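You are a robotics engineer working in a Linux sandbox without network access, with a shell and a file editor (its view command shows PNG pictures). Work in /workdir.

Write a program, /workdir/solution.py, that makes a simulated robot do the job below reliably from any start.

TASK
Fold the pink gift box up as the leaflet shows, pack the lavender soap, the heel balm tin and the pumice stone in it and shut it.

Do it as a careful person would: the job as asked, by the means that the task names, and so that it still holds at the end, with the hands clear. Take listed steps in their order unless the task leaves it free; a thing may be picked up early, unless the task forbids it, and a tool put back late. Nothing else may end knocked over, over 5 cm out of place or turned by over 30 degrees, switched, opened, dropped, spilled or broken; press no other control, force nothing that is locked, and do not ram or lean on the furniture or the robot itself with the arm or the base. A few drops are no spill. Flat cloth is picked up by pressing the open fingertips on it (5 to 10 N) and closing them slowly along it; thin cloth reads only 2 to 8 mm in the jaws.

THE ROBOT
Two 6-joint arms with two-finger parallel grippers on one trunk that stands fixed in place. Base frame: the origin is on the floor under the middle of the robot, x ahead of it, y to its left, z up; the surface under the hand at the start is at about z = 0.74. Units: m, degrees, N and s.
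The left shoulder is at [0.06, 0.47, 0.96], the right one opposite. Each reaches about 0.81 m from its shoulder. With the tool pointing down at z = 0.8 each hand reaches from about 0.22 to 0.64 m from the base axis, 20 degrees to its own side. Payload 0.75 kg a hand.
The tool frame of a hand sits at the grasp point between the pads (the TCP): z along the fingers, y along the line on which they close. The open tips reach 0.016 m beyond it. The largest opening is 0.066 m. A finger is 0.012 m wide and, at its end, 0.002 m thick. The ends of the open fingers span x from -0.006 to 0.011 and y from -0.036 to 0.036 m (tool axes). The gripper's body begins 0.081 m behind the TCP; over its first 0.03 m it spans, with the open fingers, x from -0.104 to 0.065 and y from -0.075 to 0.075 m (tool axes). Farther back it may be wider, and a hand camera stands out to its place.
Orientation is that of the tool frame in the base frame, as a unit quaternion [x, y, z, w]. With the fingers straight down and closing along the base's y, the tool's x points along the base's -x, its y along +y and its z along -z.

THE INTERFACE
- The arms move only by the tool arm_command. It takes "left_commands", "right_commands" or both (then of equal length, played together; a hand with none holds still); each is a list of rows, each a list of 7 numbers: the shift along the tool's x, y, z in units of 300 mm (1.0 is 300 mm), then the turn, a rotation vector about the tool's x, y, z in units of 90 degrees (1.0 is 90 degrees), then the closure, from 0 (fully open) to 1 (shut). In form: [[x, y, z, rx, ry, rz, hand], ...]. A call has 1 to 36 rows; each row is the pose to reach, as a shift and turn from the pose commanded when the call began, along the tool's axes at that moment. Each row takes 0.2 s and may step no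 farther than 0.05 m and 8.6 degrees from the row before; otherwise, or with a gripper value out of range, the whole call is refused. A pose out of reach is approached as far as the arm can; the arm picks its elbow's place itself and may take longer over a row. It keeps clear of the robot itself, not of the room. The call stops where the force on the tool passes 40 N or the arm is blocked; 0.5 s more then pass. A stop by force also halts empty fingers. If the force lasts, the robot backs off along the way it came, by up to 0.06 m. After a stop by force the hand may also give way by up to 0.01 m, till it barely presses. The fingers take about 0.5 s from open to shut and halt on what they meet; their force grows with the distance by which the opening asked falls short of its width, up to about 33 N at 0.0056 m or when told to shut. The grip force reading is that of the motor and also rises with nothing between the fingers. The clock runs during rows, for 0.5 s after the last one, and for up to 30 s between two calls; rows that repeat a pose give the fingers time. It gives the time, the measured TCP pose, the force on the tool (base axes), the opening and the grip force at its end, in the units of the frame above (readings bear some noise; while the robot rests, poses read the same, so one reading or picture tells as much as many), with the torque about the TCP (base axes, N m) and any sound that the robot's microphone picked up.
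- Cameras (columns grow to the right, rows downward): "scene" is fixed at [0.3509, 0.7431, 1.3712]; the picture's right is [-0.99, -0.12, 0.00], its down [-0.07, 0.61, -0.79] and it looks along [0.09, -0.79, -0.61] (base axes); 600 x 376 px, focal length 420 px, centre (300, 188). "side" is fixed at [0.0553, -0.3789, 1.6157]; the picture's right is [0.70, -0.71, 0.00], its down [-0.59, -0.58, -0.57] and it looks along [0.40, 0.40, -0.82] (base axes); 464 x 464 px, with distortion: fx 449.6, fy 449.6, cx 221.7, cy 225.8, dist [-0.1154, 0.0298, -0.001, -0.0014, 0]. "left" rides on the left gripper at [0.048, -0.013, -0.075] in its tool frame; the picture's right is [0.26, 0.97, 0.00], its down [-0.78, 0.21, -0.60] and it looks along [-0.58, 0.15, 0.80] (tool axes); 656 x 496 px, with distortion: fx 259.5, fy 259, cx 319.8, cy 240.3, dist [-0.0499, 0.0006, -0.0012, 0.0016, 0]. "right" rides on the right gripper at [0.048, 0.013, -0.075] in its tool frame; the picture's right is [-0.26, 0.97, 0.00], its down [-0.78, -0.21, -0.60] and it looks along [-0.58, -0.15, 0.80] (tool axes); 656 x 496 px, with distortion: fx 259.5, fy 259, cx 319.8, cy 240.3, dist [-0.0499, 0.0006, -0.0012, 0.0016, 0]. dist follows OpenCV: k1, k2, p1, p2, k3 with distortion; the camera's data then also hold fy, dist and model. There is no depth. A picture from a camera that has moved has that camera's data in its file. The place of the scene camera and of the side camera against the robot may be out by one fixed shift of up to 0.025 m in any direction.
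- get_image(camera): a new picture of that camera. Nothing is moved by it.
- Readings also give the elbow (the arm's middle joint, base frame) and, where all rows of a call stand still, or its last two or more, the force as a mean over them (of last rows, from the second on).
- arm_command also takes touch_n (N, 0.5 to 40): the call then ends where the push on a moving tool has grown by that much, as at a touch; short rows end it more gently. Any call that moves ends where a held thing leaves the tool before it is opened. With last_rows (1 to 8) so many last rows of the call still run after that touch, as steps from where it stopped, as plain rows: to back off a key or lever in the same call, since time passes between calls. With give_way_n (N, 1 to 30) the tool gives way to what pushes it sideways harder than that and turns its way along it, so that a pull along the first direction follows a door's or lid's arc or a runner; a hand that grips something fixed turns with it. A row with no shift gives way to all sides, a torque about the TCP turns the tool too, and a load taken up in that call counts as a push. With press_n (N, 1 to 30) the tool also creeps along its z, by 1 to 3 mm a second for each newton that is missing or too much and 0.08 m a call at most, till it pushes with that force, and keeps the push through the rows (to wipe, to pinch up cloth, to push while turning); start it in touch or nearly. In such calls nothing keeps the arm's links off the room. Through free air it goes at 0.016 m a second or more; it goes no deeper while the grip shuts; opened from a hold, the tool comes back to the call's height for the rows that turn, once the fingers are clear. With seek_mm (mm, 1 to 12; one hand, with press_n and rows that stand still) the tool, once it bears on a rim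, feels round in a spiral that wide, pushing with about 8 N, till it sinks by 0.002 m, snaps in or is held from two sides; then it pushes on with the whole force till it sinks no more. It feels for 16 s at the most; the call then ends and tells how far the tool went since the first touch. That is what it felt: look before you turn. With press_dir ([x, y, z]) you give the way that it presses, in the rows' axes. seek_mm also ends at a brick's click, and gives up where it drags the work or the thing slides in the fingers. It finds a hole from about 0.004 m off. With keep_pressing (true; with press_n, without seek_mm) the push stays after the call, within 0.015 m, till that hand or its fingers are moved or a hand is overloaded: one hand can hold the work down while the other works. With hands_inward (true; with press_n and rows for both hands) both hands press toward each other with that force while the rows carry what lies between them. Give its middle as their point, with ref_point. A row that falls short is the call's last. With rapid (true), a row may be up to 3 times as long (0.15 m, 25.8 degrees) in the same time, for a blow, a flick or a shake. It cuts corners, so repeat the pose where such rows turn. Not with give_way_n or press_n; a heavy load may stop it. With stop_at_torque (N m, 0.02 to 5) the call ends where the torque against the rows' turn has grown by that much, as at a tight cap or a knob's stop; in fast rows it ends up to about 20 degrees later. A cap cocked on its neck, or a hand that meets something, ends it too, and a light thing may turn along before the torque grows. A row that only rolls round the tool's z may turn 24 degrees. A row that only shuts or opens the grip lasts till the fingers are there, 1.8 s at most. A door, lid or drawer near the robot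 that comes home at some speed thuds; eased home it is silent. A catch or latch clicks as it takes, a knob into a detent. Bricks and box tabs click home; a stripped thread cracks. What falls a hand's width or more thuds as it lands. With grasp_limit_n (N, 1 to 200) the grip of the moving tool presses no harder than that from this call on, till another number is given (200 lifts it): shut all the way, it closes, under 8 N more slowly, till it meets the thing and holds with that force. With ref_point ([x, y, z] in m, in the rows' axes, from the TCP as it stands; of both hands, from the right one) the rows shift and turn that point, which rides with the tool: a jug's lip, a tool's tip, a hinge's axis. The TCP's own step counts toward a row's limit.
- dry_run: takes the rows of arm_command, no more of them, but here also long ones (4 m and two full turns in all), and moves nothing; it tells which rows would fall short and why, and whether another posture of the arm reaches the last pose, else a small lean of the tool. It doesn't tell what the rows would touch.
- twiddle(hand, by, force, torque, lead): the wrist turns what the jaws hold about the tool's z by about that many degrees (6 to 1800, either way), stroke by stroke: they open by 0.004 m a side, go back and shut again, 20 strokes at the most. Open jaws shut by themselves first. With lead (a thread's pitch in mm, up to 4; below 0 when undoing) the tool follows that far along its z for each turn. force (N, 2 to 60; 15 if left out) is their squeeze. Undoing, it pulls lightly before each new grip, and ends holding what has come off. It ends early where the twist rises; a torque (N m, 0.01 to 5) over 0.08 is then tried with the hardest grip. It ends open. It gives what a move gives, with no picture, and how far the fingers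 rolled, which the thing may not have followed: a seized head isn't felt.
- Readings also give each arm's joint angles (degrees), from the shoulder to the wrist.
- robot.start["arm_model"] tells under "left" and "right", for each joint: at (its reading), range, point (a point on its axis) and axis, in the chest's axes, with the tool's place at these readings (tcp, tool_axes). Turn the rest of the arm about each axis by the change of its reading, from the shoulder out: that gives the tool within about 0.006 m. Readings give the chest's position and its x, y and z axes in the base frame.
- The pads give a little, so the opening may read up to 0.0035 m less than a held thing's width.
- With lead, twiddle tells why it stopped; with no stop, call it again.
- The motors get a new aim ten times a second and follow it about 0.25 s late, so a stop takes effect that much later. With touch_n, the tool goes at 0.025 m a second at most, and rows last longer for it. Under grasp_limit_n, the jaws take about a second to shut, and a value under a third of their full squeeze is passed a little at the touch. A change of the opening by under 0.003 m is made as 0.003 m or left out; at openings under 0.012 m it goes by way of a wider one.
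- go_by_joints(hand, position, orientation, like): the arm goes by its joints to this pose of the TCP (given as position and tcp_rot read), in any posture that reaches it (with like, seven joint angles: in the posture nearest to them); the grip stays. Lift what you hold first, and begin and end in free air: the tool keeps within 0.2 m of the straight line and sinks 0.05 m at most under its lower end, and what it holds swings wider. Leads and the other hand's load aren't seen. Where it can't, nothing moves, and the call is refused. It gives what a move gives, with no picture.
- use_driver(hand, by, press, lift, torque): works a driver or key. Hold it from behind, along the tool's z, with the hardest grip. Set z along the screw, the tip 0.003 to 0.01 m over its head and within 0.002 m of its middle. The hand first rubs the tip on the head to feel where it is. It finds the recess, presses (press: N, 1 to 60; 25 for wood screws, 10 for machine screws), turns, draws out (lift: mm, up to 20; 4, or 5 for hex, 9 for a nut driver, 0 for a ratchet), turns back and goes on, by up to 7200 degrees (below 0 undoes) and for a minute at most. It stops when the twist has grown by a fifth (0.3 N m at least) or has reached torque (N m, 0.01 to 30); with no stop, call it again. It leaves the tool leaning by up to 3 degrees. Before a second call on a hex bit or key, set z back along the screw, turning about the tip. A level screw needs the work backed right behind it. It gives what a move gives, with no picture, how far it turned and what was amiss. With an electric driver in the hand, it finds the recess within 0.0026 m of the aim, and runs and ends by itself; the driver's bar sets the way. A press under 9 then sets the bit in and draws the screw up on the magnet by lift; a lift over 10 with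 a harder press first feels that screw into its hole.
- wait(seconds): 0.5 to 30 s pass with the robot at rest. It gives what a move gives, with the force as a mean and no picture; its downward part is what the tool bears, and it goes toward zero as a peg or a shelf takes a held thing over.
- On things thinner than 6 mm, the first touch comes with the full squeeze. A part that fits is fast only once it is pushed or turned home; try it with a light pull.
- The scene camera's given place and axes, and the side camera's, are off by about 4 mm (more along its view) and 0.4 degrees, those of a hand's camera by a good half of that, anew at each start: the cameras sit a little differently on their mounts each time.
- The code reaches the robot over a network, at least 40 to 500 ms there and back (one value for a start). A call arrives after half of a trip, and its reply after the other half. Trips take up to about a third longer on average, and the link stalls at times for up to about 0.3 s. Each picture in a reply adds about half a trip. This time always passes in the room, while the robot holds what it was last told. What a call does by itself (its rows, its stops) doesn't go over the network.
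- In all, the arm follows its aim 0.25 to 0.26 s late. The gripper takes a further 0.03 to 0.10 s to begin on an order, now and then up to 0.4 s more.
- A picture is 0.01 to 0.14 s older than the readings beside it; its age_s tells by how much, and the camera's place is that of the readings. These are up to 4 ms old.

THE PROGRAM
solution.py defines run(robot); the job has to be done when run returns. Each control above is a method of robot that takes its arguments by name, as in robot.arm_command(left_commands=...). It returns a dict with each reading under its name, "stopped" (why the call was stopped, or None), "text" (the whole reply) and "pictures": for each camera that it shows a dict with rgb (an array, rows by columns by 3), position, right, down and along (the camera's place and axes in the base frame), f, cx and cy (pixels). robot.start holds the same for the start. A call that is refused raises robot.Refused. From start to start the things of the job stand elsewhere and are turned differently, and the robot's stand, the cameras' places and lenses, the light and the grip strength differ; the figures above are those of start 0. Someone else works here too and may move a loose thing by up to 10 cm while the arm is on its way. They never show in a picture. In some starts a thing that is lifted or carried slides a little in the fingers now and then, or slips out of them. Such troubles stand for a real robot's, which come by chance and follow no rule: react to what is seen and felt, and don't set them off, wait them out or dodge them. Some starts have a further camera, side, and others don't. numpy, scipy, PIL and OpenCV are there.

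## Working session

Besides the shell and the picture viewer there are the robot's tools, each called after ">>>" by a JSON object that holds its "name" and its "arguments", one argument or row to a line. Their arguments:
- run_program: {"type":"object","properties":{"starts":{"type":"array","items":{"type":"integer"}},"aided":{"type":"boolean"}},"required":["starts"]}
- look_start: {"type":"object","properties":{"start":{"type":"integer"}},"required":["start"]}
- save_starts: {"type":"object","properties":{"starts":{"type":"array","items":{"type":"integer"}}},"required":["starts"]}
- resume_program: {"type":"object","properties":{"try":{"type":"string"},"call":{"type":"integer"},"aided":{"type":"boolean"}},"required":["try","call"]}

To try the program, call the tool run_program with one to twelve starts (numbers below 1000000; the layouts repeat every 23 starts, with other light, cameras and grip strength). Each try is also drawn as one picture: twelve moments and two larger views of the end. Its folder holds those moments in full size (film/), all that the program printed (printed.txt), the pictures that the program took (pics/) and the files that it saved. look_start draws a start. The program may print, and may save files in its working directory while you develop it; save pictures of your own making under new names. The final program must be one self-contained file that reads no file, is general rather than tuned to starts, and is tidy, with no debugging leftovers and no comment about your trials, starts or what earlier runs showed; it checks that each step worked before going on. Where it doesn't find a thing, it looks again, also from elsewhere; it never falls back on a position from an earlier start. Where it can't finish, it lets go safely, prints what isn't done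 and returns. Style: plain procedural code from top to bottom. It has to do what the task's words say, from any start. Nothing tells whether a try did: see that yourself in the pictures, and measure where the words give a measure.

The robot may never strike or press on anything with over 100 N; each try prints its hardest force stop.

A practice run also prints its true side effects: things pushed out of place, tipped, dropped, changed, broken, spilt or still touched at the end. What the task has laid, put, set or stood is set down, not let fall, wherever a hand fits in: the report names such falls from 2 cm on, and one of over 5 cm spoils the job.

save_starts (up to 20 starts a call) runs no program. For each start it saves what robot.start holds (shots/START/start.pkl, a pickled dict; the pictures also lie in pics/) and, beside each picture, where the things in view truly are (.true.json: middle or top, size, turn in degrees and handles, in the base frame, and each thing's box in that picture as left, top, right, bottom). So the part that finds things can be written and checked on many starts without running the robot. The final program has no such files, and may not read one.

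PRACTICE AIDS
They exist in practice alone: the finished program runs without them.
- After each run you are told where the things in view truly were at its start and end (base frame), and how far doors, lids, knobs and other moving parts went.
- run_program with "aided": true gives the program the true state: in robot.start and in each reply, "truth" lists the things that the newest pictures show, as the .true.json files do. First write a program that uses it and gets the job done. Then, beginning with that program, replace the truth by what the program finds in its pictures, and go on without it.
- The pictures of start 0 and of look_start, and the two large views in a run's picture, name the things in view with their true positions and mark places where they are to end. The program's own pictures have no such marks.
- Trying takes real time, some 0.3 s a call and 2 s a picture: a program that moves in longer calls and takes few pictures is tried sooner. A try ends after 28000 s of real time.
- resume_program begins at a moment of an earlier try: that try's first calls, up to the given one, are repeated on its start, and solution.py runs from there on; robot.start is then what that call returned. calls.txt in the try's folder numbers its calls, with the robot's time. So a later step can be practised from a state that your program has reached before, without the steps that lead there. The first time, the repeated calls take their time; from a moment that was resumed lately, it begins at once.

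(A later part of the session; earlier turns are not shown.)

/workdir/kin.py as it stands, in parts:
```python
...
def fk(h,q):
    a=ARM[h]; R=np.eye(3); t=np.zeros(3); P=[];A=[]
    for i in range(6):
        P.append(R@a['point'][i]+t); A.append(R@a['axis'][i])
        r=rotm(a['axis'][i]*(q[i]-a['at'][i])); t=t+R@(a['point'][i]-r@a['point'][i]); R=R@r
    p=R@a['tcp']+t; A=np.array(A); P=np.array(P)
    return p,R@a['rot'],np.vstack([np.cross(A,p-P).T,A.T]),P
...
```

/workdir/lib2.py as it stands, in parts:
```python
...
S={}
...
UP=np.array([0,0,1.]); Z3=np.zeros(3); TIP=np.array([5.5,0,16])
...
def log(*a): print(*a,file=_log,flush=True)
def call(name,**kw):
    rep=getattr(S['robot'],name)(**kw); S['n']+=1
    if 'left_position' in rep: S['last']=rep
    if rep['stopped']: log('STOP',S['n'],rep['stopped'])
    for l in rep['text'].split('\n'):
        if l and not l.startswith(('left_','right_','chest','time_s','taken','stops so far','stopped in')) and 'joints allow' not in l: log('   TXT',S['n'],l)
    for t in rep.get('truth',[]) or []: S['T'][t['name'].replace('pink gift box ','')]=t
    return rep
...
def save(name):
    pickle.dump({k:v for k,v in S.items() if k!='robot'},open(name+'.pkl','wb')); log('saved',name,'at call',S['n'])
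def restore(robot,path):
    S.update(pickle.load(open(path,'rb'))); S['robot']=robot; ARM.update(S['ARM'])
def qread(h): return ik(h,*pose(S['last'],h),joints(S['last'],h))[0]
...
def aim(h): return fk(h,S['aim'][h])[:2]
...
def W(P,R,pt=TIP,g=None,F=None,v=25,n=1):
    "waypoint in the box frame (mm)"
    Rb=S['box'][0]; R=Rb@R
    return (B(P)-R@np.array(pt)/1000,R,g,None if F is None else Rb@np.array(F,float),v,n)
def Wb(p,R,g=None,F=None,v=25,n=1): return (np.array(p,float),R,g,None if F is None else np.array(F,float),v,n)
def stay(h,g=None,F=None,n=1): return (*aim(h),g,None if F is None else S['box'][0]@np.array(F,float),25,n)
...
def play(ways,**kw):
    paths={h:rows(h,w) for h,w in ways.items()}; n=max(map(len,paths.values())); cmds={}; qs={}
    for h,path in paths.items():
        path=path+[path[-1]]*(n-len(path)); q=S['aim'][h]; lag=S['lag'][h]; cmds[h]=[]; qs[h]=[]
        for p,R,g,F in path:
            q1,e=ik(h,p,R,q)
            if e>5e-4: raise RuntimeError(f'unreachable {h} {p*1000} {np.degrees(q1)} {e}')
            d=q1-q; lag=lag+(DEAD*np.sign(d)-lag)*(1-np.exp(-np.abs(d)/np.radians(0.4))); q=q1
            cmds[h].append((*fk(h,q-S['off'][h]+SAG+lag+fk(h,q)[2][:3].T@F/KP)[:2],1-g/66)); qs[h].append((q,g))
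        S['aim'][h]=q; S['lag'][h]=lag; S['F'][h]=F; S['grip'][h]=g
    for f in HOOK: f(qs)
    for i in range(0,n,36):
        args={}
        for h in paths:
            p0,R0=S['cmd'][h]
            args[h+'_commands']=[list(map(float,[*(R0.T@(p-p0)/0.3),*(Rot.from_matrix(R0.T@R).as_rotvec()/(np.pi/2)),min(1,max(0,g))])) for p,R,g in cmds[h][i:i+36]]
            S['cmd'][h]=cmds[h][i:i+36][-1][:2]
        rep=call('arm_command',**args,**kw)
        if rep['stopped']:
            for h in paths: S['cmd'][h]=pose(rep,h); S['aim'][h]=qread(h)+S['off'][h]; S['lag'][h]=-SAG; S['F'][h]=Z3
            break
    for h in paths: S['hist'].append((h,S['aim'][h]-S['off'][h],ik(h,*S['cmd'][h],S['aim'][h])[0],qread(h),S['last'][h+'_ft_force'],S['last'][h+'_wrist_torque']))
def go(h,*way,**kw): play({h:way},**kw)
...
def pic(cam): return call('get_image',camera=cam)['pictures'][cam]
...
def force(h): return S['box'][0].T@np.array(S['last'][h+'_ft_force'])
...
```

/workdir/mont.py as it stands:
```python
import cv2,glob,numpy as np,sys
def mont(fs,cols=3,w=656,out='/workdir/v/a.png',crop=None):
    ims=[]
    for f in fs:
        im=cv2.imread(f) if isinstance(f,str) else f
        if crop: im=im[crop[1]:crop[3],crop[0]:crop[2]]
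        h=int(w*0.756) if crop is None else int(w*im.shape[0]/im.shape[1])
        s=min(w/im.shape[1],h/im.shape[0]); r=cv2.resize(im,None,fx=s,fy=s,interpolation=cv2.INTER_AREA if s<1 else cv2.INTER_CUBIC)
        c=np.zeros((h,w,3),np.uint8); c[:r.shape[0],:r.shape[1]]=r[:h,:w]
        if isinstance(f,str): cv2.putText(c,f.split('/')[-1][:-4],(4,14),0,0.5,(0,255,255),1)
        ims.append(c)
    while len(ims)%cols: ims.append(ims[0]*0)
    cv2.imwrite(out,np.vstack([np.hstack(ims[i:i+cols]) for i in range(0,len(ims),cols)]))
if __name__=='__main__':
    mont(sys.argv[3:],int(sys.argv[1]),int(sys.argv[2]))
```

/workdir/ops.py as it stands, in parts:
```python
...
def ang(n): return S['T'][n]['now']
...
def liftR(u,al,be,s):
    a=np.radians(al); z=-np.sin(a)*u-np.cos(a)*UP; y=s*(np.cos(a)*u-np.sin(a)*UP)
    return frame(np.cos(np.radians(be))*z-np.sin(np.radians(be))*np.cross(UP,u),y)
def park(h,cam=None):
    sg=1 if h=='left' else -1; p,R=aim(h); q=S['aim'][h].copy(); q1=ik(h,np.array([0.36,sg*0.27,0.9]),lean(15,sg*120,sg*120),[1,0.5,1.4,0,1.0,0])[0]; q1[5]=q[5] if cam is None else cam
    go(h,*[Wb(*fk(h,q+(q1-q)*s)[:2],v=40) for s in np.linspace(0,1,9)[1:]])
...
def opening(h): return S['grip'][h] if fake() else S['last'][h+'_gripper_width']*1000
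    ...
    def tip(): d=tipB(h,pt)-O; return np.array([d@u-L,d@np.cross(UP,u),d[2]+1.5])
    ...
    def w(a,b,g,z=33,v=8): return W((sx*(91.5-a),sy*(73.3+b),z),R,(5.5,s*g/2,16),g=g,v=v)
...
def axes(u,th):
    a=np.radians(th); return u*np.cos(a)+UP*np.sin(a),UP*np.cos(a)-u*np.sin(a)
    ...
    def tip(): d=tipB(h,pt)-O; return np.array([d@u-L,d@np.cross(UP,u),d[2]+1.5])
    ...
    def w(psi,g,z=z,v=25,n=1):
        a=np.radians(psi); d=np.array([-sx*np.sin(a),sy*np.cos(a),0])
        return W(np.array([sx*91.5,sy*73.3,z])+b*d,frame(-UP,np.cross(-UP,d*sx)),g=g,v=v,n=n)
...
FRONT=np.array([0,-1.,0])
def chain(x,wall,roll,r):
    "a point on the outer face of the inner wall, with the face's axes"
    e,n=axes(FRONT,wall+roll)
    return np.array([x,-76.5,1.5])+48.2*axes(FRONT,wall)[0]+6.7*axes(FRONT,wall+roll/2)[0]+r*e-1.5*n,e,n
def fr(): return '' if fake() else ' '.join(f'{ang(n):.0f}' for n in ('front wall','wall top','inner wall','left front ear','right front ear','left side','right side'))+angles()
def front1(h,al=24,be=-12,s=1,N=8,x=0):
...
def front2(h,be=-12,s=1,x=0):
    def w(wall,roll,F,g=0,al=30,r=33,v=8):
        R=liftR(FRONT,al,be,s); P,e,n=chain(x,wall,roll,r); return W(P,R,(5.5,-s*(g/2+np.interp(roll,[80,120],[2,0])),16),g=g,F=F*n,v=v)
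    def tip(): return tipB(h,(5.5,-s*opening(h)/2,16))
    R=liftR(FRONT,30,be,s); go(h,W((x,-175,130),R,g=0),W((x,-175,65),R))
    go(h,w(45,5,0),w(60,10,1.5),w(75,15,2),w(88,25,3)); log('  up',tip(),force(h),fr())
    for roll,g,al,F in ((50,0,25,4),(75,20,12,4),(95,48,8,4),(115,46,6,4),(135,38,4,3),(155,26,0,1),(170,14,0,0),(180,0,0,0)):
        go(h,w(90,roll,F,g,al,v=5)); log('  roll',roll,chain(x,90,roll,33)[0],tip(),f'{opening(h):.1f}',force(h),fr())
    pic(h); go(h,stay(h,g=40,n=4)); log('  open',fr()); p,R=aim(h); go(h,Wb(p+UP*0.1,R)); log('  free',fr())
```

>>> {"name": "resume_program", "arguments": {
  "try": "025_start6",
  "call": 139,
  "aided": true
}}

```text
start 6: the program ran to its end; ended at 464 s after 39 calls; force stops 1, the hardest at 46 N; side effects: gift box back is still touched; picture: runs/027_start6/film.png
truly, at the start (base frame, m): pink gift box middle [0.462, -0.007, 0.741], turned 1.0 degrees; lavender soap middle [0.606, -0.235, 0.752], turned -60.0 degrees; pink gift box inside top [0.462, -0.005, 0.743], turned 1.0 degrees; heel balm tin middle [0.452, -0.24, 0.752], turned -107.0 degrees; pumice stone middle [0.298, -0.241, 0.751], turned -73.0 degrees; pink gift box left side middle [0.346, -0.008, 0.741], turned to 0.0 degrees (shut 90.0, open 0.0); pink gift box left back ear middle [0.345, 0.092, 0.741], turned to 0.0 degrees (shut 90.0, open 0.0); pink gift box back wall middle [0.46, 0.094, 0.741], turned to -0.0 degrees (shut 90.0, open 0.0); pink gift box left front ear middle [0.347, -0.11, 0.741], turned to -0.0 degrees (shut 90.0, open 0.0); pink gift box left lid wing middle [0.354, 0.191, 0.741], turned to 0.0 degrees (shut 90.0, open 0.0); pink gift box lid middle [0.459, 0.19, 0.741], turned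 to 0.0 degrees (shut 90.0, open 0.0); pink gift box front wall middle [0.463, -0.107, 0.741], turned to -0.0 degrees (shut 90.0, open 0.0); pink gift box wall top middle [0.463, -0.135, 0.741], turned to -0.0 degrees (shut 90.0, open 0.0); pink gift box right side middle [0.577, -0.005, 0.741], turned to 0.0 degrees (shut 90.0, open 0.0); pink gift box inner wall middle [0.463, -0.162, 0.741], turned to 0.0 degrees (shut 90.0, open 0.0); pink gift box right back ear middle [0.576, 0.095, 0.741], turned to 0.0 degrees (shut 90.0, open 0.0)
truly, at the end (base frame, m): pink gift box middle [0.39, -0.047, 0.742], turned 1.0 degrees; lavender soap middle [0.606, -0.235, 0.752], turned -60.0 degrees; pink gift box inside top [0.39, -0.045, 0.743], turned 1.0 degrees; heel balm tin middle [0.452, -0.24, 0.752], turned -107.0 degrees; pumice stone middle [0.298, -0.241, 0.751], turned -73.0 degrees; pink gift box back wall middle [0.387, 0.054, 0.741], turned to -0.0 degrees (shut 90.0, open 0.0); pink gift box left back ear middle [0.324, 0.026, 0.765], turned to 87.3 degrees (shut 90.0, open 0.0); pink gift box right back ear middle [0.454, 0.03, 0.767], turned to 86.3 degrees (shut 90.0, open 0.0); pink gift box lid middle [0.385, 0.149, 0.741], turned to 0.0 degrees (shut 90.0, open 0.0); pink gift box left lid wing middle [0.28, 0.15, 0.742], turned to 1.1 degrees (shut 90.0, open 0.0); pink gift box right lid wing middle [0.49, 0.155, 0.742], turned to 1.2 degrees (shut 90.0, open 0.0); pink gift box left side middle [0.298, -0.049, 0.766], turned to 90.7 degrees (shut 90.0, open 0.0); pink gift box right side middle [0.483, -0.045, 0.766], turned to 85.5 degrees (shut 90.0, open 0.0); pink gift box inner wall middle [0.392, -0.136, 0.804], turned to 22.3 degrees (shut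 90.0, open 0.0); pink gift box wall top middle [0.392, -0.152, 0.783], turned to 55.7 degrees (shut 90.0, open 0.0); pink gift box lid flap middle [0.383, 0.24, 0.742], turned to 0.3 degrees (shut 90.0, open 0.0)
truly, parts that move: pink gift box left side turns from 90 (shut) to 0 (open) degrees: 0 at the start, 0 to 91.2 on the way, 90.7 at the end; pink gift box left back ear turns from 90 (shut) to 0 (open) degrees: 0 at the start, 0 to 87.9 on the way, 87.3 at the end; pink gift box back wall turns from 90 (shut) to 0 (open) degrees: -0 at the start, -0 to 0.8 on the way, -0 at the end; pink gift box left front ear turns from 90 (shut) to 0 (open) degrees: -0 at the start, -25.2 to 149.3 on the way, 89.5 at the end; pink gift box left lid wing turns from 90 (shut) to 0 (open) degrees: 0 at the start, 0 to 1.1 on the way, 1.1 at the end; pink gift box lid turns from 90 (shut) to 0 (open) degrees: 0 at the start, -0.1 to 0.1 on the way, 0 at the end; pink gift box front wall turns from 90 (shut) to 0 (open) degrees: -0 at the start, -0.6 to 91 on the way, 52.1 at the end; pink gift box wall top turns from 90 (shut) to 0 (open) degrees: -0 at the start, -0 to 98.8 on the way, 55.7 at the end
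```

```bash
cd /workdir && ./L 1 330; python3 mont.py 2 500 $(ls -dt runs/* | head -1)/pics/*.png
```

```text
/workdir/runs/027_start6
front touch [-0.6 -181.9 2.5] [-4.2 -178.5 2.8]
 33 [-4.3 -155.7 57.7] [-0.1 -6.4 -2.4] 16 23 14 87 86 90 86 box=[0.386, -0.007, 0.741],3.0,t0
 33 [-4.5 -154.9 58.5] [0.5 -6.9 -1.2] 16 23 14 87 86 90 86 box=[0.386, -0.007, 0.741],3.0,t0
 out [1. -189. 2.6] 2 7 -1 87 86 90 86 box=[0.386, -0.007, 0.741],3.0,t0
 under [1.6 -152.8 50.4] [0.2 -4.4 -3.7] 20 21 10 87 86 90 86 box=[0.386, -0.007, 0.741],3.0,t0
 45 [1.7 -133.6 70.8] [-0.4 -4.2 -3.4] 37 21 10 87 86 90 86 box=[0.386, -0.007, 0.741],3.0,t0
 90 [0.1 -68.6 88.5] [-5.8 -6.3 1.7] 87 17 6 89 89 90 85 box=[0.386, -0.007, 0.741],3.0,t0
 135 [-1.3 -49.8 78.4] [-6.3 -7.3 5.] 91 36 12 91 92 90 85 box=[0.386, -0.007, 0.741],3.0,t0
 free 50 18 2 87 86 90 85 box=[0.386, -0.007, 0.741],3.0,t0
hold left [2.2 57.2 4.5] [-2.4 2.9 20.8] box=[0.387, -0.008, 0.741],3.0,t0
saved G at call 162
 up [-2.1 -65.6 84.4] [-5.2 -6.7 2.4] 90 22 2 90 91 90 85 box=[0.387, -0.008, 0.741],3.0,t0
 roll 50 [0. -49.4 78.1] [-2.3 -50.3 73.1] 0.0 [-7. -7.4 4.] 91 45 11 93 93 90 85 box=[0.387, -0.008, 0.741],3.0,t0
 roll 75 [0. -40.9 65.] [-2.2 -40. 62.4] 20.2 [-4.7 -4.2 4.8] 91 66 12 92 96 89 86 box=[0.387, -0.008, 0.741],3.0,t0
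 roll 95 [0. -38.6 52.8] [-2.4 -35.7 60.8] 48.4 [-8.6 -8.1 19.6] 75 75 1 89 88 89 86 box=[0.387, -0.008, 0.741],3.0,t0
 roll 115 [0. -40.3 40.7] [-2.1 -34.4 57.4] 45.6 [-12.7 -8.9 25.] 78 93 0 89 93 89 88 box=[0.387, -0.008, 0.741],3.0,t0
 roll 135 [0. -45.9 30.] [-2.4 -35.2 55.3] 38.4 [-16.2 -10.4 30.1] 85 97 -0 93 100 90 90 box=[0.387, -0.008, 0.741],3.0,t0
 roll 155 [0. -54.7 21.9] [-2.3 -41. 51.8] 27.7 [-17.7 -14.4 32.8] 91 96 -1 100 105 91 92 box=[0.387, -0.008, 0.741],3.0,t0
STOP 171 stopped in row 1 (right hand): the force on the tool passed its limit at 46 N (the readings are from after the stop); the commanded pose is now the measured one
 roll 170 [0. -62.6 18.] [-1.4 -47.7 52.6] 19.6 [0.7 0.1 4.8] 91 89 0 96 95 91 90 box=[0.387, -0.008, 0.741],3.0,t0
 roll 180 [0. -68.3 16.7] [3. -55.4 33.8] 0.0 [-3.9 -2.2 8.6] 91 99 45 92 92 91 90 box=[0.387, -0.007, 0.741],3.0,t0
 open 88 95 40 90 90 91 90 box=[0.39, -0.043, 0.742],2.0,t0
 free 52 56 22 90 86 91 90 box=[0.39, -0.047, 0.742],1.0,t0
saved H at call 178
```

View /workdir/v/a.png

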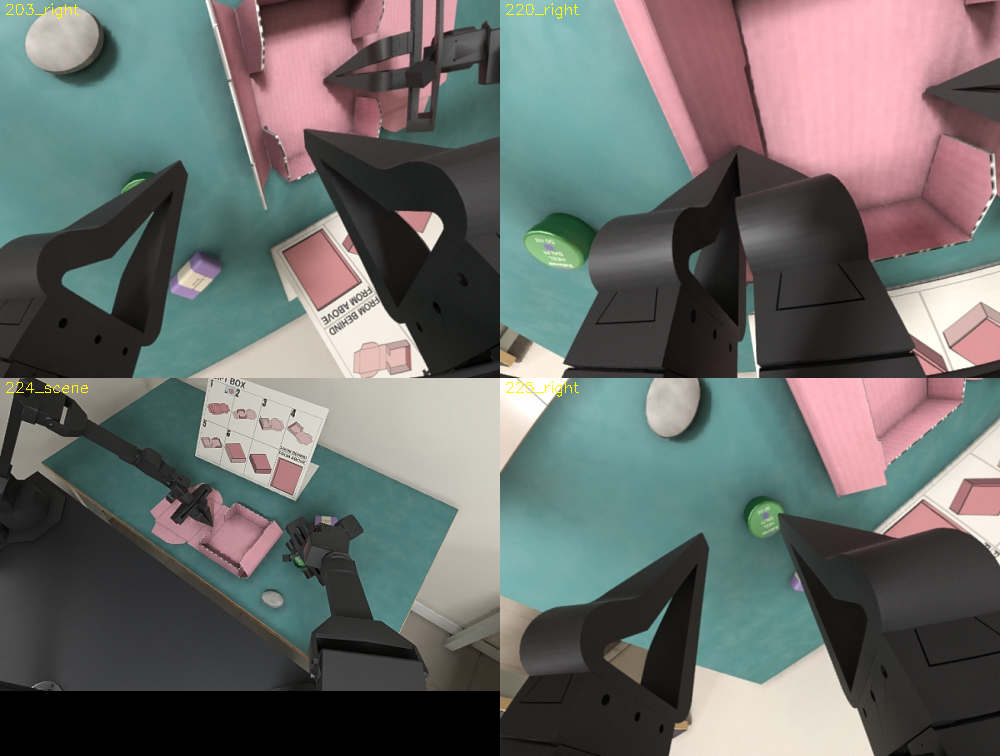

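```bash
cd /workdir && python3 - <<'E'
s=open('ops.py').read()
s=s.replace("6.7*axes(FRONT,wall+roll/2)[0]","6.7*axes(FRONT,wall+min(roll*0.85,90))[0]")
a=s.index("    for roll,g,al,F in ((50,0,25,4)")
s=s[:a]+'''    go(h,w(90,50,3,0,22,v=5),w(90,68,3,0,10,v=5),(*w(90,68,3,58,10)[:5],6),w(90,70,3,58,28,v=5)); log('  astride',tip(),force(h),fr())
    def two(roll,zq,F,gap=0):
        P,e,n=chain(x,90,roll,33); d=P[1:]-[-78-gap,zq]; g=np.hypot(*d); R=liftR(FRONT,np.degrees(np.arctan2(d[1],d[0])),be,s)
        return W(P,R,(5.5,-s*g/2,16),g=g,F=(0,0,-F),v=4,n=2)
    for roll,zq,F in ((75,40,3),(90,32,4),(105,25,6),(120,21,6),(135,19,5),(150,18,4),(165,18,2),(175,17,1)):
        go(h,two(roll,zq,F)); log('  roll',roll,chain(x,90,roll,33)[0],tip(),f'{opening(h):.1f}',S['last'][h+'_finger_force'],force(h),fr())
    go(h,stay(h,g=0,F=Z3,n=5)); log('  shut',tip(),f'{opening(h):.1f}',S['last'][h+'_finger_force'],force(h),fr())
    pic(h); go(h,stay(h,g=40,n=4)); log('  open',fr()); p,R=aim(h); go(h,Wb(p+UP*0.1,R)); log('  free',fr())
'''
open('ops.py','w').write(s)
E
cat > solution.py <<'E'
import sys; sys.path.insert(0,'/workdir')
from ops import *
def run(robot):
    restore(robot,'/workdir/runs/027_start6/G.pkl')
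    front2('right',be=6,s=-1); park('right'); pic('scene'); pic('right'); save('H')
E
```

```text
(no output)
```

>>> {"name": "resume_program", "arguments": {
  "try": "027_start6",
  "call": 162,
  "aided": true
}}

```text
start 6: the program ran to its end; ended at 468 s after 18 calls; force stops 0; side effects: gift box is still touched; picture: runs/028_start6/film.png
truly, at the start (base frame, m): pink gift box middle [0.462, -0.007, 0.741], turned 1.0 degrees; lavender soap middle [0.606, -0.235, 0.752], turned -60.0 degrees; pink gift box inside top [0.462, -0.005, 0.743], turned 1.0 degrees; heel balm tin middle [0.452, -0.24, 0.752], turned -107.0 degrees; pumice stone middle [0.298, -0.241, 0.751], turned -73.0 degrees; pink gift box left side middle [0.346, -0.008, 0.741], turned to 0.0 degrees (shut 90.0, open 0.0); pink gift box left back ear middle [0.345, 0.092, 0.741], turned to 0.0 degrees (shut 90.0, open 0.0); pink gift box back wall middle [0.46, 0.094, 0.741], turned to -0.0 degrees (shut 90.0, open 0.0); pink gift box left front ear middle [0.347, -0.11, 0.741], turned to -0.0 degrees (shut 90.0, open 0.0); pink gift box left lid wing middle [0.354, 0.191, 0.741], turned to 0.0 degrees (shut 90.0, open 0.0); pink gift box lid middle [0.459, 0.19, 0.741], turned to 0.0 degrees (shut 90.0, open 0.0); pink gift box front wall middle [0.463, -0.107, 0.741], turned to -0.0 degrees (shut 90.0, open 0.0); pink gift box wall top middle [0.463, -0.135, 0.741], turned to -0.0 degrees (shut 90.0, open 0.0); pink gift box right side middle [0.577, -0.005, 0.741], turned to 0.0 degrees (shut 90.0, open 0.0); pink gift box inner wall middle [0.463, -0.162, 0.741], turned to 0.0 degrees (shut 90.0, open 0.0); pink gift box right back ear middle [0.576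, 0.095, 0.741], turned to 0.0 degrees (shut 90.0, open 0.0)
truly, at the end (base frame, m): pink gift box middle [0.387, -0.008, 0.741], turned 3.0 degrees; lavender soap middle [0.606, -0.235, 0.752], turned -60.0 degrees; pink gift box inside top [0.387, -0.006, 0.743], turned 3.0 degrees; heel balm tin middle [0.452, -0.24, 0.752], turned -107.0 degrees; pumice stone middle [0.298, -0.241, 0.751], turned -73.0 degrees; pink gift box back wall middle [0.382, 0.093, 0.742], turned to 0.0 degrees (shut 90.0, open 0.0); pink gift box right back ear middle [0.45, 0.07, 0.767], turned to 86.8 degrees (shut 90.0, open 0.0); pink gift box left back ear middle [0.319, 0.063, 0.765], turned to 87.8 degrees (shut 90.0, open 0.0); pink gift box right side middle [0.48, -0.003, 0.766], turned to 85.5 degrees (shut 90.0, open 0.0); pink gift box left side middle [0.296, -0.013, 0.766], turned to 90.0 degrees (shut 90.0, open 0.0); pink gift box lid middle [0.377, 0.188, 0.742], turned to -0.0 degrees (shut 90.0, open 0.0); pink gift box left front ear middle [0.329, -0.086, 0.766], turned to 87.4 degrees (shut 90.0, open 0.0); pink gift box right front ear middle [0.455, -0.08, 0.768], turned to 86.0 degrees (shut 90.0, open 0.0); pink gift box inner wall middle [0.391, -0.094, 0.801], turned to 32.6 degrees (shut 90.0, open 0.0); pink gift box front wall middle [0.392, -0.099, 0.761], turned to 52.1 degrees (shut 90.0, open 0.0); pink gift box right lid wing middle [0.482, 0.196, 0.742], turned to 1.2 degrees (shut 90.0, open 0.0)
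truly, parts that move: pink gift box left side turns from 90 (shut) to 0 (open) degrees: 0 at the start, 0 to 90 on the way, 90 at the end; pink gift box left back ear turns from 90 (shut) to 0 (open) degrees: 0 at the start, 0 to 87.8 on the way, 87.8 at the end; pink gift box back wall turns from 90 (shut) to 0 (open) degrees: -0 at the start, -0 to -0 on the way, 0 at the end; pink gift box left front ear turns from 90 (shut) to 0 (open) degrees: -0 at the start, -0 to 91.1 on the way, 87.4 at the end; pink gift box left lid wing turns from 90 (shut) to 0 (open) degrees: 0 at the start, 0 to 0 on the way, 0 at the end; pink gift box lid turns from 90 (shut) to 0 (open) degrees: 0 at the start, 0 to 0 on the way, -0 at the end; pink gift box front wall turns from 90 (shut) to 0 (open) degrees: -0 at the start, -0 to 90.6 on the way, 52.1 at the end; pink gift box wall top turns from 90 (shut) to 0 (open) degrees: -0 at the start, -0 to 98.4 on the way, 56.4 at the end
```

```bash
cd /workdir && ./L 1 330
```

```text
/workdir/runs/028_start6
 up [-2.1 -64.4 84.1] [-5.6 -7.1 1.4] 90 23 3 90 91 90 85 box=[0.387, -0.008, 0.741],3.0,t0
 astride [-2.1 -38.4 67.1] [6.4 6.6 1.4] 86 68 10 89 90 89 86 box=[0.387, -0.008, 0.741],3.0,t0
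 roll 75 [0. -39. 62.7] [-1.9 -39.4 62.6] 46.2 1.6 [-3.9 -3. 6.] 90 70 9 90 95 89 86 box=[0.387, -0.008, 0.741],3.0,t0
 roll 90 [0. -37. 52.8] [-1. -38.5 47.7] 45.6 0.8 [-5.4 -4.3 4.5] 90 89 10 90 96 89 90 box=[0.387, -0.008, 0.741],3.0,t0
 roll 105 [0. -37.5 42.7] [-1. -39. 35.4] 45.6 0.8 [-4.9 -5.4 6.] 91 98 20 90 93 90 90 box=[0.387, -0.008, 0.741],3.0,t0
 roll 120 [0. -40.5 34.5] [-1.1 -42.7 27.9] 39.2 1.2 [-4.7 -3.9 7.6] 91 98 32 90 92 90 90 box=[0.387, -0.008, 0.741],3.0,t0
 roll 135 [0. -45.4 27.4] [-1.3 -46.8 22.4] 35.0 1.1 [-4.8 -4. 5.8] 90 98 44 90 91 90 90 box=[0.387, -0.008, 0.741],3.0,t0
 roll 150 [0. -52. 21.9] [-1.7 -53.8 17.2] 26.0 2.6 [-5.7 -3.9 3.9] 90 97 57 90 90 90 90 box=[0.387, -0.008, 0.741],3.0,t0
 roll 165 [0. -59.8 18.2] [-2. -55.6 16.6] 23.0 20.4 [-8.9 -8.3 5.1] 90 97 60 90 90 90 90 box=[0.387, -0.008, 0.741],3.0,t0
 roll 175 [0. -65.4 17.] [-1.9 -55.6 16.6] 23.0 20.7 [-4.3 -5.1 6.5] 90 97 60 90 90 90 90 box=[0.387, -0.008, 0.741],3.0,t0
 shut [-1.9 -56. 16.7] 22.7 19.8 [-5.9 -5.9 1.8] 90 97 60 90 90 90 90 box=[0.387, -0.008, 0.742],3.0,t0
 open 88 95 52 90 90 90 90 box=[0.387, -0.008, 0.741],3.0,t0
 free 52 56 33 87 86 90 86 box=[0.387, -0.008, 0.741],3.0,t0
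saved H at call 180
```

```bash
cd /workdir && ls runs/028_start6/pics runs/028_start6/film; python3 - <<'E'
import cv2,glob
f=sorted(glob.glob('/workdir/runs/028_start6/pics/*right.png'))[0]
im=cv2.imread(f)[0:300,180:480]; cv2.imwrite('/workdir/v/a.png',cv2.resize(im,None,fx=3,fy=3,interpolation=cv2.INTER_CUBIC))
E
```

```text
runs/028_start6/film:
00_393s.png
01_393s.png
02_415s.png
03_415s.png
04_438s.png
05_438s.png
06_461s.png
07_461s.png
08_467s.png
09_467s.png
10_468s.png
11_468s.png

runs/028_start6/pics:
224_right.json
224_right.png
228_scene.json
228_scene.png
229_right.json
229_right.png
```

View /workdir/v/a.png

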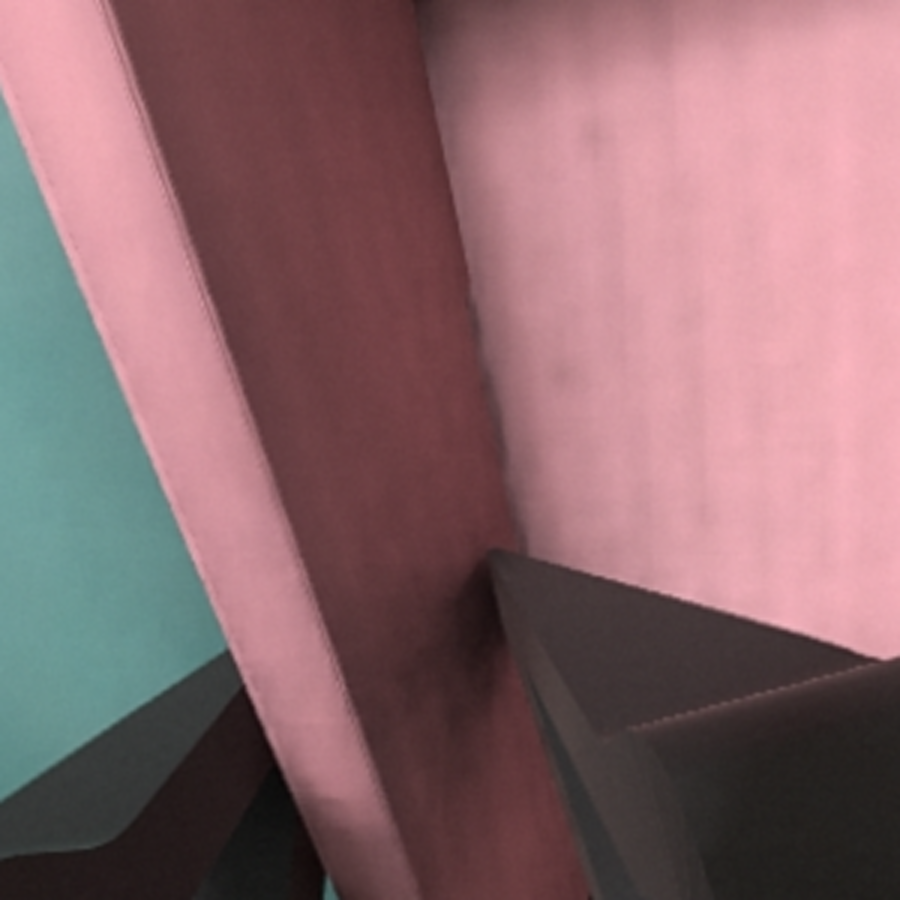

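```bash
cd /workdir && python3 - <<'E'
s=open('ops.py').read()
a=s.index("    for roll,zq,F in ((75,40,3)")
s=s[:a].replace("P,e,n=chain(x,90,roll,33); d=P[1:]-[-78-gap,zq]","P,e,n=chain(x,90,roll,35); d=P[1:]-[-78-gap,zq]")+'''    go(h,*[two(roll,zq,F) for roll,zq,F in ((75,40,3),(90,32,3),(105,25,4),(120,21,4),(135,19,3),(150,20,2))]); log('  roll',tip(),f'{opening(h):.1f}',S['last'][h+'_finger_force'],force(h),fr())
    def rock(al,g,y,n=3): return W((x,y,15),liftR(FRONT,al,be,s),g=g,F=Z3,n=n)
    for al,y in ((-5,-67),(2,-68),(8,-70),(12,-72),(0,-73),(-5,-73)):
        go(h,rock(al,0,y)); log('  rock',al,tip(),f'{opening(h):.1f}',S['last'][h+'_finger_force'],force(h),fr())
    go(h,rock(0,0,-73)); pic(h); go(h,stay(h,g=40,n=4)); log('  open',fr()); p,R=aim(h); go(h,Wb(p+UP*0.1,R)); log('  free',fr())
'''
open('ops.py','w').write(s)
E
```

```text
(no output)
```

>>> {"name": "resume_program", "arguments": {
  "try": "027_start6",
  "call": 162,
  "aided": true
}}

```text
start 6: the program ran to its end; ended at 471 s after 17 calls; force stops 0; side effects: none; picture: runs/029_start6/film.png
truly, at the start (base frame, m): pink gift box middle [0.462, -0.007, 0.741], turned 1.0 degrees; lavender soap middle [0.606, -0.235, 0.752], turned -60.0 degrees; pink gift box inside top [0.462, -0.005, 0.743], turned 1.0 degrees; heel balm tin middle [0.452, -0.24, 0.752], turned -107.0 degrees; pumice stone middle [0.298, -0.241, 0.751], turned -73.0 degrees; pink gift box left side middle [0.346, -0.008, 0.741], turned to 0.0 degrees (shut 90.0, open 0.0); pink gift box left back ear middle [0.345, 0.092, 0.741], turned to 0.0 degrees (shut 90.0, open 0.0); pink gift box back wall middle [0.46, 0.094, 0.741], turned to -0.0 degrees (shut 90.0, open 0.0);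 pink gift box left front ear middle [0.347, -0.11, 0.741], turned to -0.0 degrees (shut 90.0, open 0.0); pink gift box left lid wing middle [0.354, 0.191, 0.741], turned to 0.0 degrees (shut 90.0, open 0.0); pink gift box lid middle [0.459, 0.19, 0.741], turned to 0.0 degrees (shut 90.0, open 0.0); pink gift box front wall middle [0.463, -0.107, 0.741], turned to -0.0 degrees (shut 90.0, open 0.0); pink gift box wall top middle [0.463, -0.135, 0.741], turned to -0.0 degrees (shut 90.0, open 0.0); pink gift box right side middle [0.577, -0.005, 0.741], turned to 0.0 degrees (shut 90.0, open 0.0); pink gift box inner wall middle [0.463, -0.162, 0.741], turned to 0.0 degrees (shut 90.0, open 0.0); pink gift box right back ear middle [0.576, 0.095, 0.741], turned to 0.0 degrees (shut 90.0, open 0.0)
truly, at the end (base frame, m): pink gift box middle [0.389, -0.014, 0.742], turned 2.0 degrees; lavender soap middle [0.606, -0.235, 0.752], turned -60.0 degrees; pink gift box inside top [0.389, -0.012, 0.743], turned 2.0 degrees; heel balm tin middle [0.452, -0.24, 0.752], turned -107.0 degrees; pumice stone middle [0.298, -0.241, 0.751], turned -73.0 degrees; pink gift box back wall middle [0.385, 0.087, 0.742], turned to -0.1 degrees (shut 90.0, open 0.0); pink gift box left back ear middle [0.322, 0.058, 0.766], turned to 87.6 degrees (shut 90.0, open 0.0); pink gift box right back ear middle [0.453, 0.064, 0.767], turned to 86.6 degrees (shut 90.0, open 0.0); pink gift box left side middle [0.298, -0.018, 0.766], turned to 90.0 degrees (shut 90.0, open 0.0); pink gift box right side middle [0.483, -0.01, 0.766], turned to 85.7 degrees (shut 90.0, open 0.0); pink gift box lid middle [0.381, 0.182, 0.741], turned to 0.0 degrees (shut 90.0, open 0.0); pink gift box inner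 wall middle [0.393, -0.095, 0.791], turned to 62.8 degrees (shut 90.0, open 0.0); pink gift box right lid wing middle [0.486, 0.19, 0.742], turned to 1.2 degrees (shut 90.0, open 0.0); pink gift box left lid wing middle [0.276, 0.181, 0.742], turned to 1.1 degrees (shut 90.0, open 0.0); pink gift box left front ear middle [0.33, -0.091, 0.766], turned to 87.4 degrees (shut 90.0, open 0.0); pink gift box right front ear middle [0.457, -0.086, 0.768], turned to 86.0 degrees (shut 90.0, open 0.0)
truly, parts that move: pink gift box left side turns from 90 (shut) to 0 (open) degrees: 0 at the start, 0 to 90 on the way, 90 at the end; pink gift box left back ear turns from 90 (shut) to 0 (open) degrees: 0 at the start, 0 to 87.8 on the way, 87.6 at the end; pink gift box back wall turns from 90 (shut) to 0 (open) degrees: -0 at the start, -0.9 to 4 on the way, -0.1 at the end; pink gift box left front ear turns from 90 (shut) to 0 (open) degrees: -0 at the start, -0 to 90 on the way, 87.4 at the end; pink gift box left lid wing turns from 90 (shut) to 0 (open) degrees: 0 at the start, 0 to 1.1 on the way, 1.1 at the end; pink gift box lid turns from 90 (shut) to 0 (open) degrees: 0 at the start, -0.1 to 0.8 on the way, 0 at the end; pink gift box front wall turns from 90 (shut) to 0 (open) degrees: -0 at the start, -0 to 90.5 on the way, 52.1 at the end; pink gift box wall top turns from 90 (shut) to 0 (open) degrees: -0 at the start, -0 to 97.9 on the way, 52.6 at the end
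```

```bash
cd /workdir && ./L 1 330
```

```text
/workdir/runs/029_start6
 up [-2.6 -64.1 84.2] [-5.8 -7.2 1.3] 90 23 3 90 91 90 85 box=[0.387, -0.008, 0.741],3.0,t0
 astride [-2.3 -38.1 66.2] [5.3 5.8 0.9] 86 69 10 89 90 89 86 box=[0.387, -0.008, 0.741],3.0,t0
STOP 166 stopped in row 15 (right hand): the held thing left the tool; the commanded pose is now the measured one
 roll [-0.8 -52.5 17.1] 26.3 3.1 [2. 2.7 3.] 90 98 55 90 92 90 90 box=[0.387, -0.008, 0.741],3.0,t0
 rock -5 [4.1 -54.7 26.5] 21.3 24.1 [-9.7 -12.7 5.3] 89 94 65 90 90 90 90 box=[0.39, -0.006, 0.747],4.0,t4
 rock 2 [5.1 -60.9 23.1] 14.3 24.2 [0.5 1.1 -2.7] 89 75 95 90 90 90 89 box=[0.391, -0.005, 0.744],4.0,t2
 rock 8 [3.2 -64.1 20.9] 10.4 23.9 [7.4 6.3 -6.1] 90 70 109 90 90 90 89 box=[0.39, -0.004, 0.742],3.0,t0
 rock 12 [2.3 -64.7 20.4] 11.5 23.6 [8.8 9.5 -7.2] 90 68 110 90 90 90 89 box=[0.389, -0.005, 0.742],3.0,t1
 rock 0 [4.3 -63.8 25.] 9.2 23.9 [-7.1 -6.8 1.3] 90 70 109 90 90 90 89 box=[0.391, -0.003, 0.745],3.0,t2
 rock -5 [5.1 -63.5 26.5] 8.4 24.4 [-6.8 -7.3 2.1] 90 71 109 90 90 90 88 box=[0.392, -0.002, 0.746],3.0,t3
 open 86 64 77 89 89 90 88 box=[0.391, -0.009, 0.742],3.0,t0
 free 52 53 63 87 86 90 86 box=[0.389, -0.014, 0.742],2.0,t0
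saved H at call 179
```

```bash
cd /workdir && python3 - <<'E'
s=open('lib2.py').read()
a=s.index("    for i in range(0,n,36):"); b=s.index("    for h in paths: S['hist']")
s=s[:a]+'''    i=0
    while i<n:
        args={}
        for h in paths:
            p0,R0=S['cmd'][h]
            args[h+'_commands']=[list(map(float,[*(R0.T@(p-p0)/0.3),*(Rot.from_matrix(R0.T@R).as_rotvec()/(np.pi/2)),min(1,max(0,g))])) for p,R,g in cmds[h][i:i+36]]
            S['cmd'][h]=cmds[h][i:i+36][-1][:2]
        rep=call('arm_command',**args,**kw)
        if not rep['stopped']: i+=36; continue
        for h in paths: S['cmd'][h]=fk(h,qread(h)+SAG)[:2]
        if 'left the tool' in rep['stopped']: i+=int(rep['stopped'].split('row ')[1].split()[0])-1; continue
        for h in paths: S['aim'][h]=qread(h)+S['off'][h]; S['lag'][h]=np.zeros(6); S['F'][h]=Z3
        break
'''+s[b:]
open('lib2.py','w').write(s)
s=open('ops.py').read()
a=s.index("    def rock(al,g,y,n=3)")
s=s[:a].replace("f'{ang(n):.0f}' for n in ('front wall'","f'{ang(n):.1f}' for n in ('front wall'")+'''    def rock(al,g,y,F=0,n=3): return W((x,y,15),liftR(FRONT,al,be,s),g=g,F=(0,0,-F),n=n)
    for al,y,F in ((-5,-67,0),(2,-68,0),(8,-70,0),(3,-72,5),(-2,-73,12),(-7,-73,16),(0,-73,22),(5,-73,22),(-5,-73,22)):
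        go(h,rock(al,0,y,F)); log('  rock',al,tip(),f'{opening(h):.1f}',S['last'][h+'_finger_force'],force(h),fr())
    go(h,rock(0,0,-73,5)); pic(h); go(h,stay(h,g=40,F=Z3,n=4)); log('  open',fr()); p,R=aim(h); go(h,Wb(p+UP*0.1,R)); log('  free',fr())
'''
open('ops.py','w').write(s)
E
```

```text
(no output)
```

>>> {"name": "resume_program", "arguments": {
  "try": "027_start6",
  "call": 162,
  "aided": true
}}

```text
start 6: the program ran to its end; ended at 476 s after 21 calls; force stops 0; side effects: gift box is still touched; picture: runs/030_start6/film.png
truly, at the start (base frame, m): pink gift box middle [0.462, -0.007, 0.741], turned 1.0 degrees; lavender soap middle [0.606, -0.235, 0.752], turned -60.0 degrees; pink gift box inside top [0.462, -0.005, 0.743], turned 1.0 degrees; heel balm tin middle [0.452, -0.24, 0.752], turned -107.0 degrees; pumice stone middle [0.298, -0.241, 0.751], turned -73.0 degrees; pink gift box left side middle [0.346, -0.008, 0.741], turned to 0.0 degrees (shut 90.0, open 0.0); pink gift box left back ear middle [0.345, 0.092, 0.741], turned to 0.0 degrees (shut 90.0, open 0.0); pink gift box back wall middle [0.46, 0.094, 0.741], turned to -0.0 degrees (shut 90.0, open 0.0); pink gift box left front ear middle [0.347, -0.11, 0.741], turned to -0.0 degrees (shut 90.0, open 0.0); pink gift box left lid wing middle [0.354, 0.191, 0.741], turned to 0.0 degrees (shut 90.0, open 0.0); pink gift box lid middle [0.459, 0.19, 0.741], turned to 0.0 degrees (shut 90.0, open 0.0); pink gift box front wall middle [0.463, -0.107, 0.741], turned to -0.0 degrees (shut 90.0, open 0.0); pink gift box wall top middle [0.463, -0.135, 0.741], turned to -0.0 degrees (shut 90.0, open 0.0); pink gift box right side middle [0.577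, -0.005, 0.741], turned to 0.0 degrees (shut 90.0, open 0.0); pink gift box inner wall middle [0.463, -0.162, 0.741], turned to 0.0 degrees (shut 90.0, open 0.0); pink gift box right back ear middle [0.576, 0.095, 0.741], turned to 0.0 degrees (shut 90.0, open 0.0)
truly, at the end (base frame, m): pink gift box middle [0.388, -0.007, 0.741], turned 3.0 degrees; lavender soap middle [0.606, -0.235, 0.752], turned -60.0 degrees; pink gift box inside top [0.388, -0.005, 0.743], turned 3.0 degrees; heel balm tin middle [0.452, -0.24, 0.752], turned -107.0 degrees; pumice stone middle [0.298, -0.241, 0.751], turned -73.0 degrees; pink gift box back wall middle [0.382, 0.094, 0.741], turned to 0.0 degrees (shut 90.0, open 0.0); pink gift box right back ear middle [0.449, 0.071, 0.766], turned to 86.8 degrees (shut 90.0, open 0.0); pink gift box left back ear middle [0.319, 0.063, 0.765], turned to 87.7 degrees (shut 90.0, open 0.0); pink gift box right side middle [0.48, -0.002, 0.766], turned to 88.8 degrees (shut 90.0, open 0.0); pink gift box left side middle [0.297, -0.012, 0.766], turned to 90.0 degrees (shut 90.0, open 0.0); pink gift box lid middle [0.377, 0.189, 0.741], turned to -0.0 degrees (shut 90.0, open 0.0); pink gift box inner wall middle [0.392, -0.077, 0.767], turned to 98.7 degrees (shut 90.0, open 0.0); pink gift box front wall middle [0.393, -0.084, 0.766], turned to 89.5 degrees (shut 90.0, open 0.0); pink gift box wall top middle [0.392, -0.08, 0.79], turned to 80.3 degrees (shut 90.0, open 0.0); pink gift box right front ear middle [0.455, -0.077, 0.766], turned to 89.6 degrees (shut 90.0, open 0.0); pink gift box left front ear middle [0.33, -0.084, 0.766], turned to 89.6 degrees (shut 90.0, open 0.0)
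truly, parts that move: pink gift box left side turns from 90 (shut) to 0 (open) degrees: 0 at the start, 0 to 90 on the way, 90 at the end; pink gift box left back ear turns from 90 (shut) to 0 (open) degrees: 0 at the start, 0 to 87.8 on the way, 87.7 at the end; pink gift box back wall turns from 90 (shut) to 0 (open) degrees: -0 at the start, -0 to 0.4 on the way, 0 at the end; pink gift box left front ear turns from 90 (shut) to 0 (open) degrees: -0 at the start, -0 to 90 on the way, 89.6 at the end; pink gift box left lid wing turns from 90 (shut) to 0 (open) degrees: 0 at the start, 0 to 0 on the way, 0 at the end; pink gift box lid turns from 90 (shut) to 0 (open) degrees: 0 at the start, 0 to 0 on the way, -0 at the end; pink gift box front wall turns from 90 (shut) to 0 (open) degrees: -0 at the start, -0 to 90.5 on the way, 89.5 at the end; pink gift box wall top turns from 90 (shut) to 0 (open) degrees: -0 at the start, -0 to 97.8 on the way, 80.3 at the end
```

```bash
cd /workdir && ./L 1 330
```

```text
/workdir/runs/030_start6
 up [-2.1 -64.4 84.1] [-5.6 -7.1 1.4] 90.5 22.8 3.0 90.0 91.1 89.6 84.7 box=[0.387, -0.008, 0.741],3.0,t0
 astride [-2.1 -38.4 67.1] [6.4 6.6 1.4] 86.1 68.1 9.9 89.3 90.0 89.2 85.9 box=[0.387, -0.008, 0.741],3.0,t0
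STOP 166 stopped in row 15 (right hand): the held thing left the tool; the commanded pose is now the measured one
 roll [-0.9 -52.9 17.1] 25.8 2.9 [-3.5 -5.6 4.8] 90.5 97.8 55.7 90.0 91.0 90.0 90.5 box=[0.387, -0.008, 0.741],3.0,t0
 rock -5 [0.5 -55.2 17.9] 23.2 24.8 [-10.6 -11.2 7.] 90.5 95.1 62.2 90.0 90.0 90.0 89.9 box=[0.388, -0.007, 0.742],3.0,t0
 rock 2 [1.1 -63.6 19.1] 14.3 22.8 [3.2 1.1 2.] 88.9 75.5 94.6 89.6 89.5 90.0 88.9 box=[0.388, -0.007, 0.741],3.0,t0
 rock 8 [1.8 -66.5 19.8] 10.9 15.3 [4.8 4. 3.] 89.6 69.9 106.7 89.6 89.6 90.0 88.8 box=[0.388, -0.007, 0.741],3.0,t0
 rock 3 [1.4 -67.6 18.6] 9.8 23.9 [-7.4 -8.4 15.] 89.7 70.1 107.2 89.6 89.6 90.0 88.8 box=[0.388, -0.007, 0.741],3.0,t0
 rock -2 [1.2 -69.1 17.3] 8.4 24.0 [-4.9 -6.1 21.2] 90.4 73.5 106.8 89.9 89.9 90.0 88.5 box=[0.388, -0.007, 0.741],3.0,t0
 TXT 173 heard: click, click
 rock -7 [1.1 -69.1 16.3] 9.5 23.8 [-6.1 -7.2 25.5] 90.5 79.7 100.8 90.0 90.0 90.0 88.7 box=[0.388, -0.007, 0.741],3.0,t0
 rock 0 [1.6 -69. 16.2] 8.4 23.5 [6.6 7.9 23.] 90.1 79.7 100.7 89.7 89.7 90.0 88.8 box=[0.388, -0.007, 0.741],3.0,t0
 rock 5 [1.6 -68.5 16.4] 9.0 24.2 [8.8 9. 22.3] 89.6 79.9 100.5 89.6 89.6 90.0 88.8 box=[0.388, -0.007, 0.741],3.0,t0
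 rock -5 [1. -69.3 14.4] 9.0 24.4 [-5.4 -7.5 31.1] 90.5 80.5 100.0 90.0 90.0 90.0 88.8 box=[0.388, -0.007, 0.741],3.0,t0
 open 89.5 80.3 98.7 89.6 89.6 90.0 88.8 box=[0.388, -0.007, 0.741],3.0,t0
 free 89.5 80.3 98.7 89.6 89.6 90.0 88.8 box=[0.388, -0.007, 0.741],3.0,t0
saved H at call 183
```

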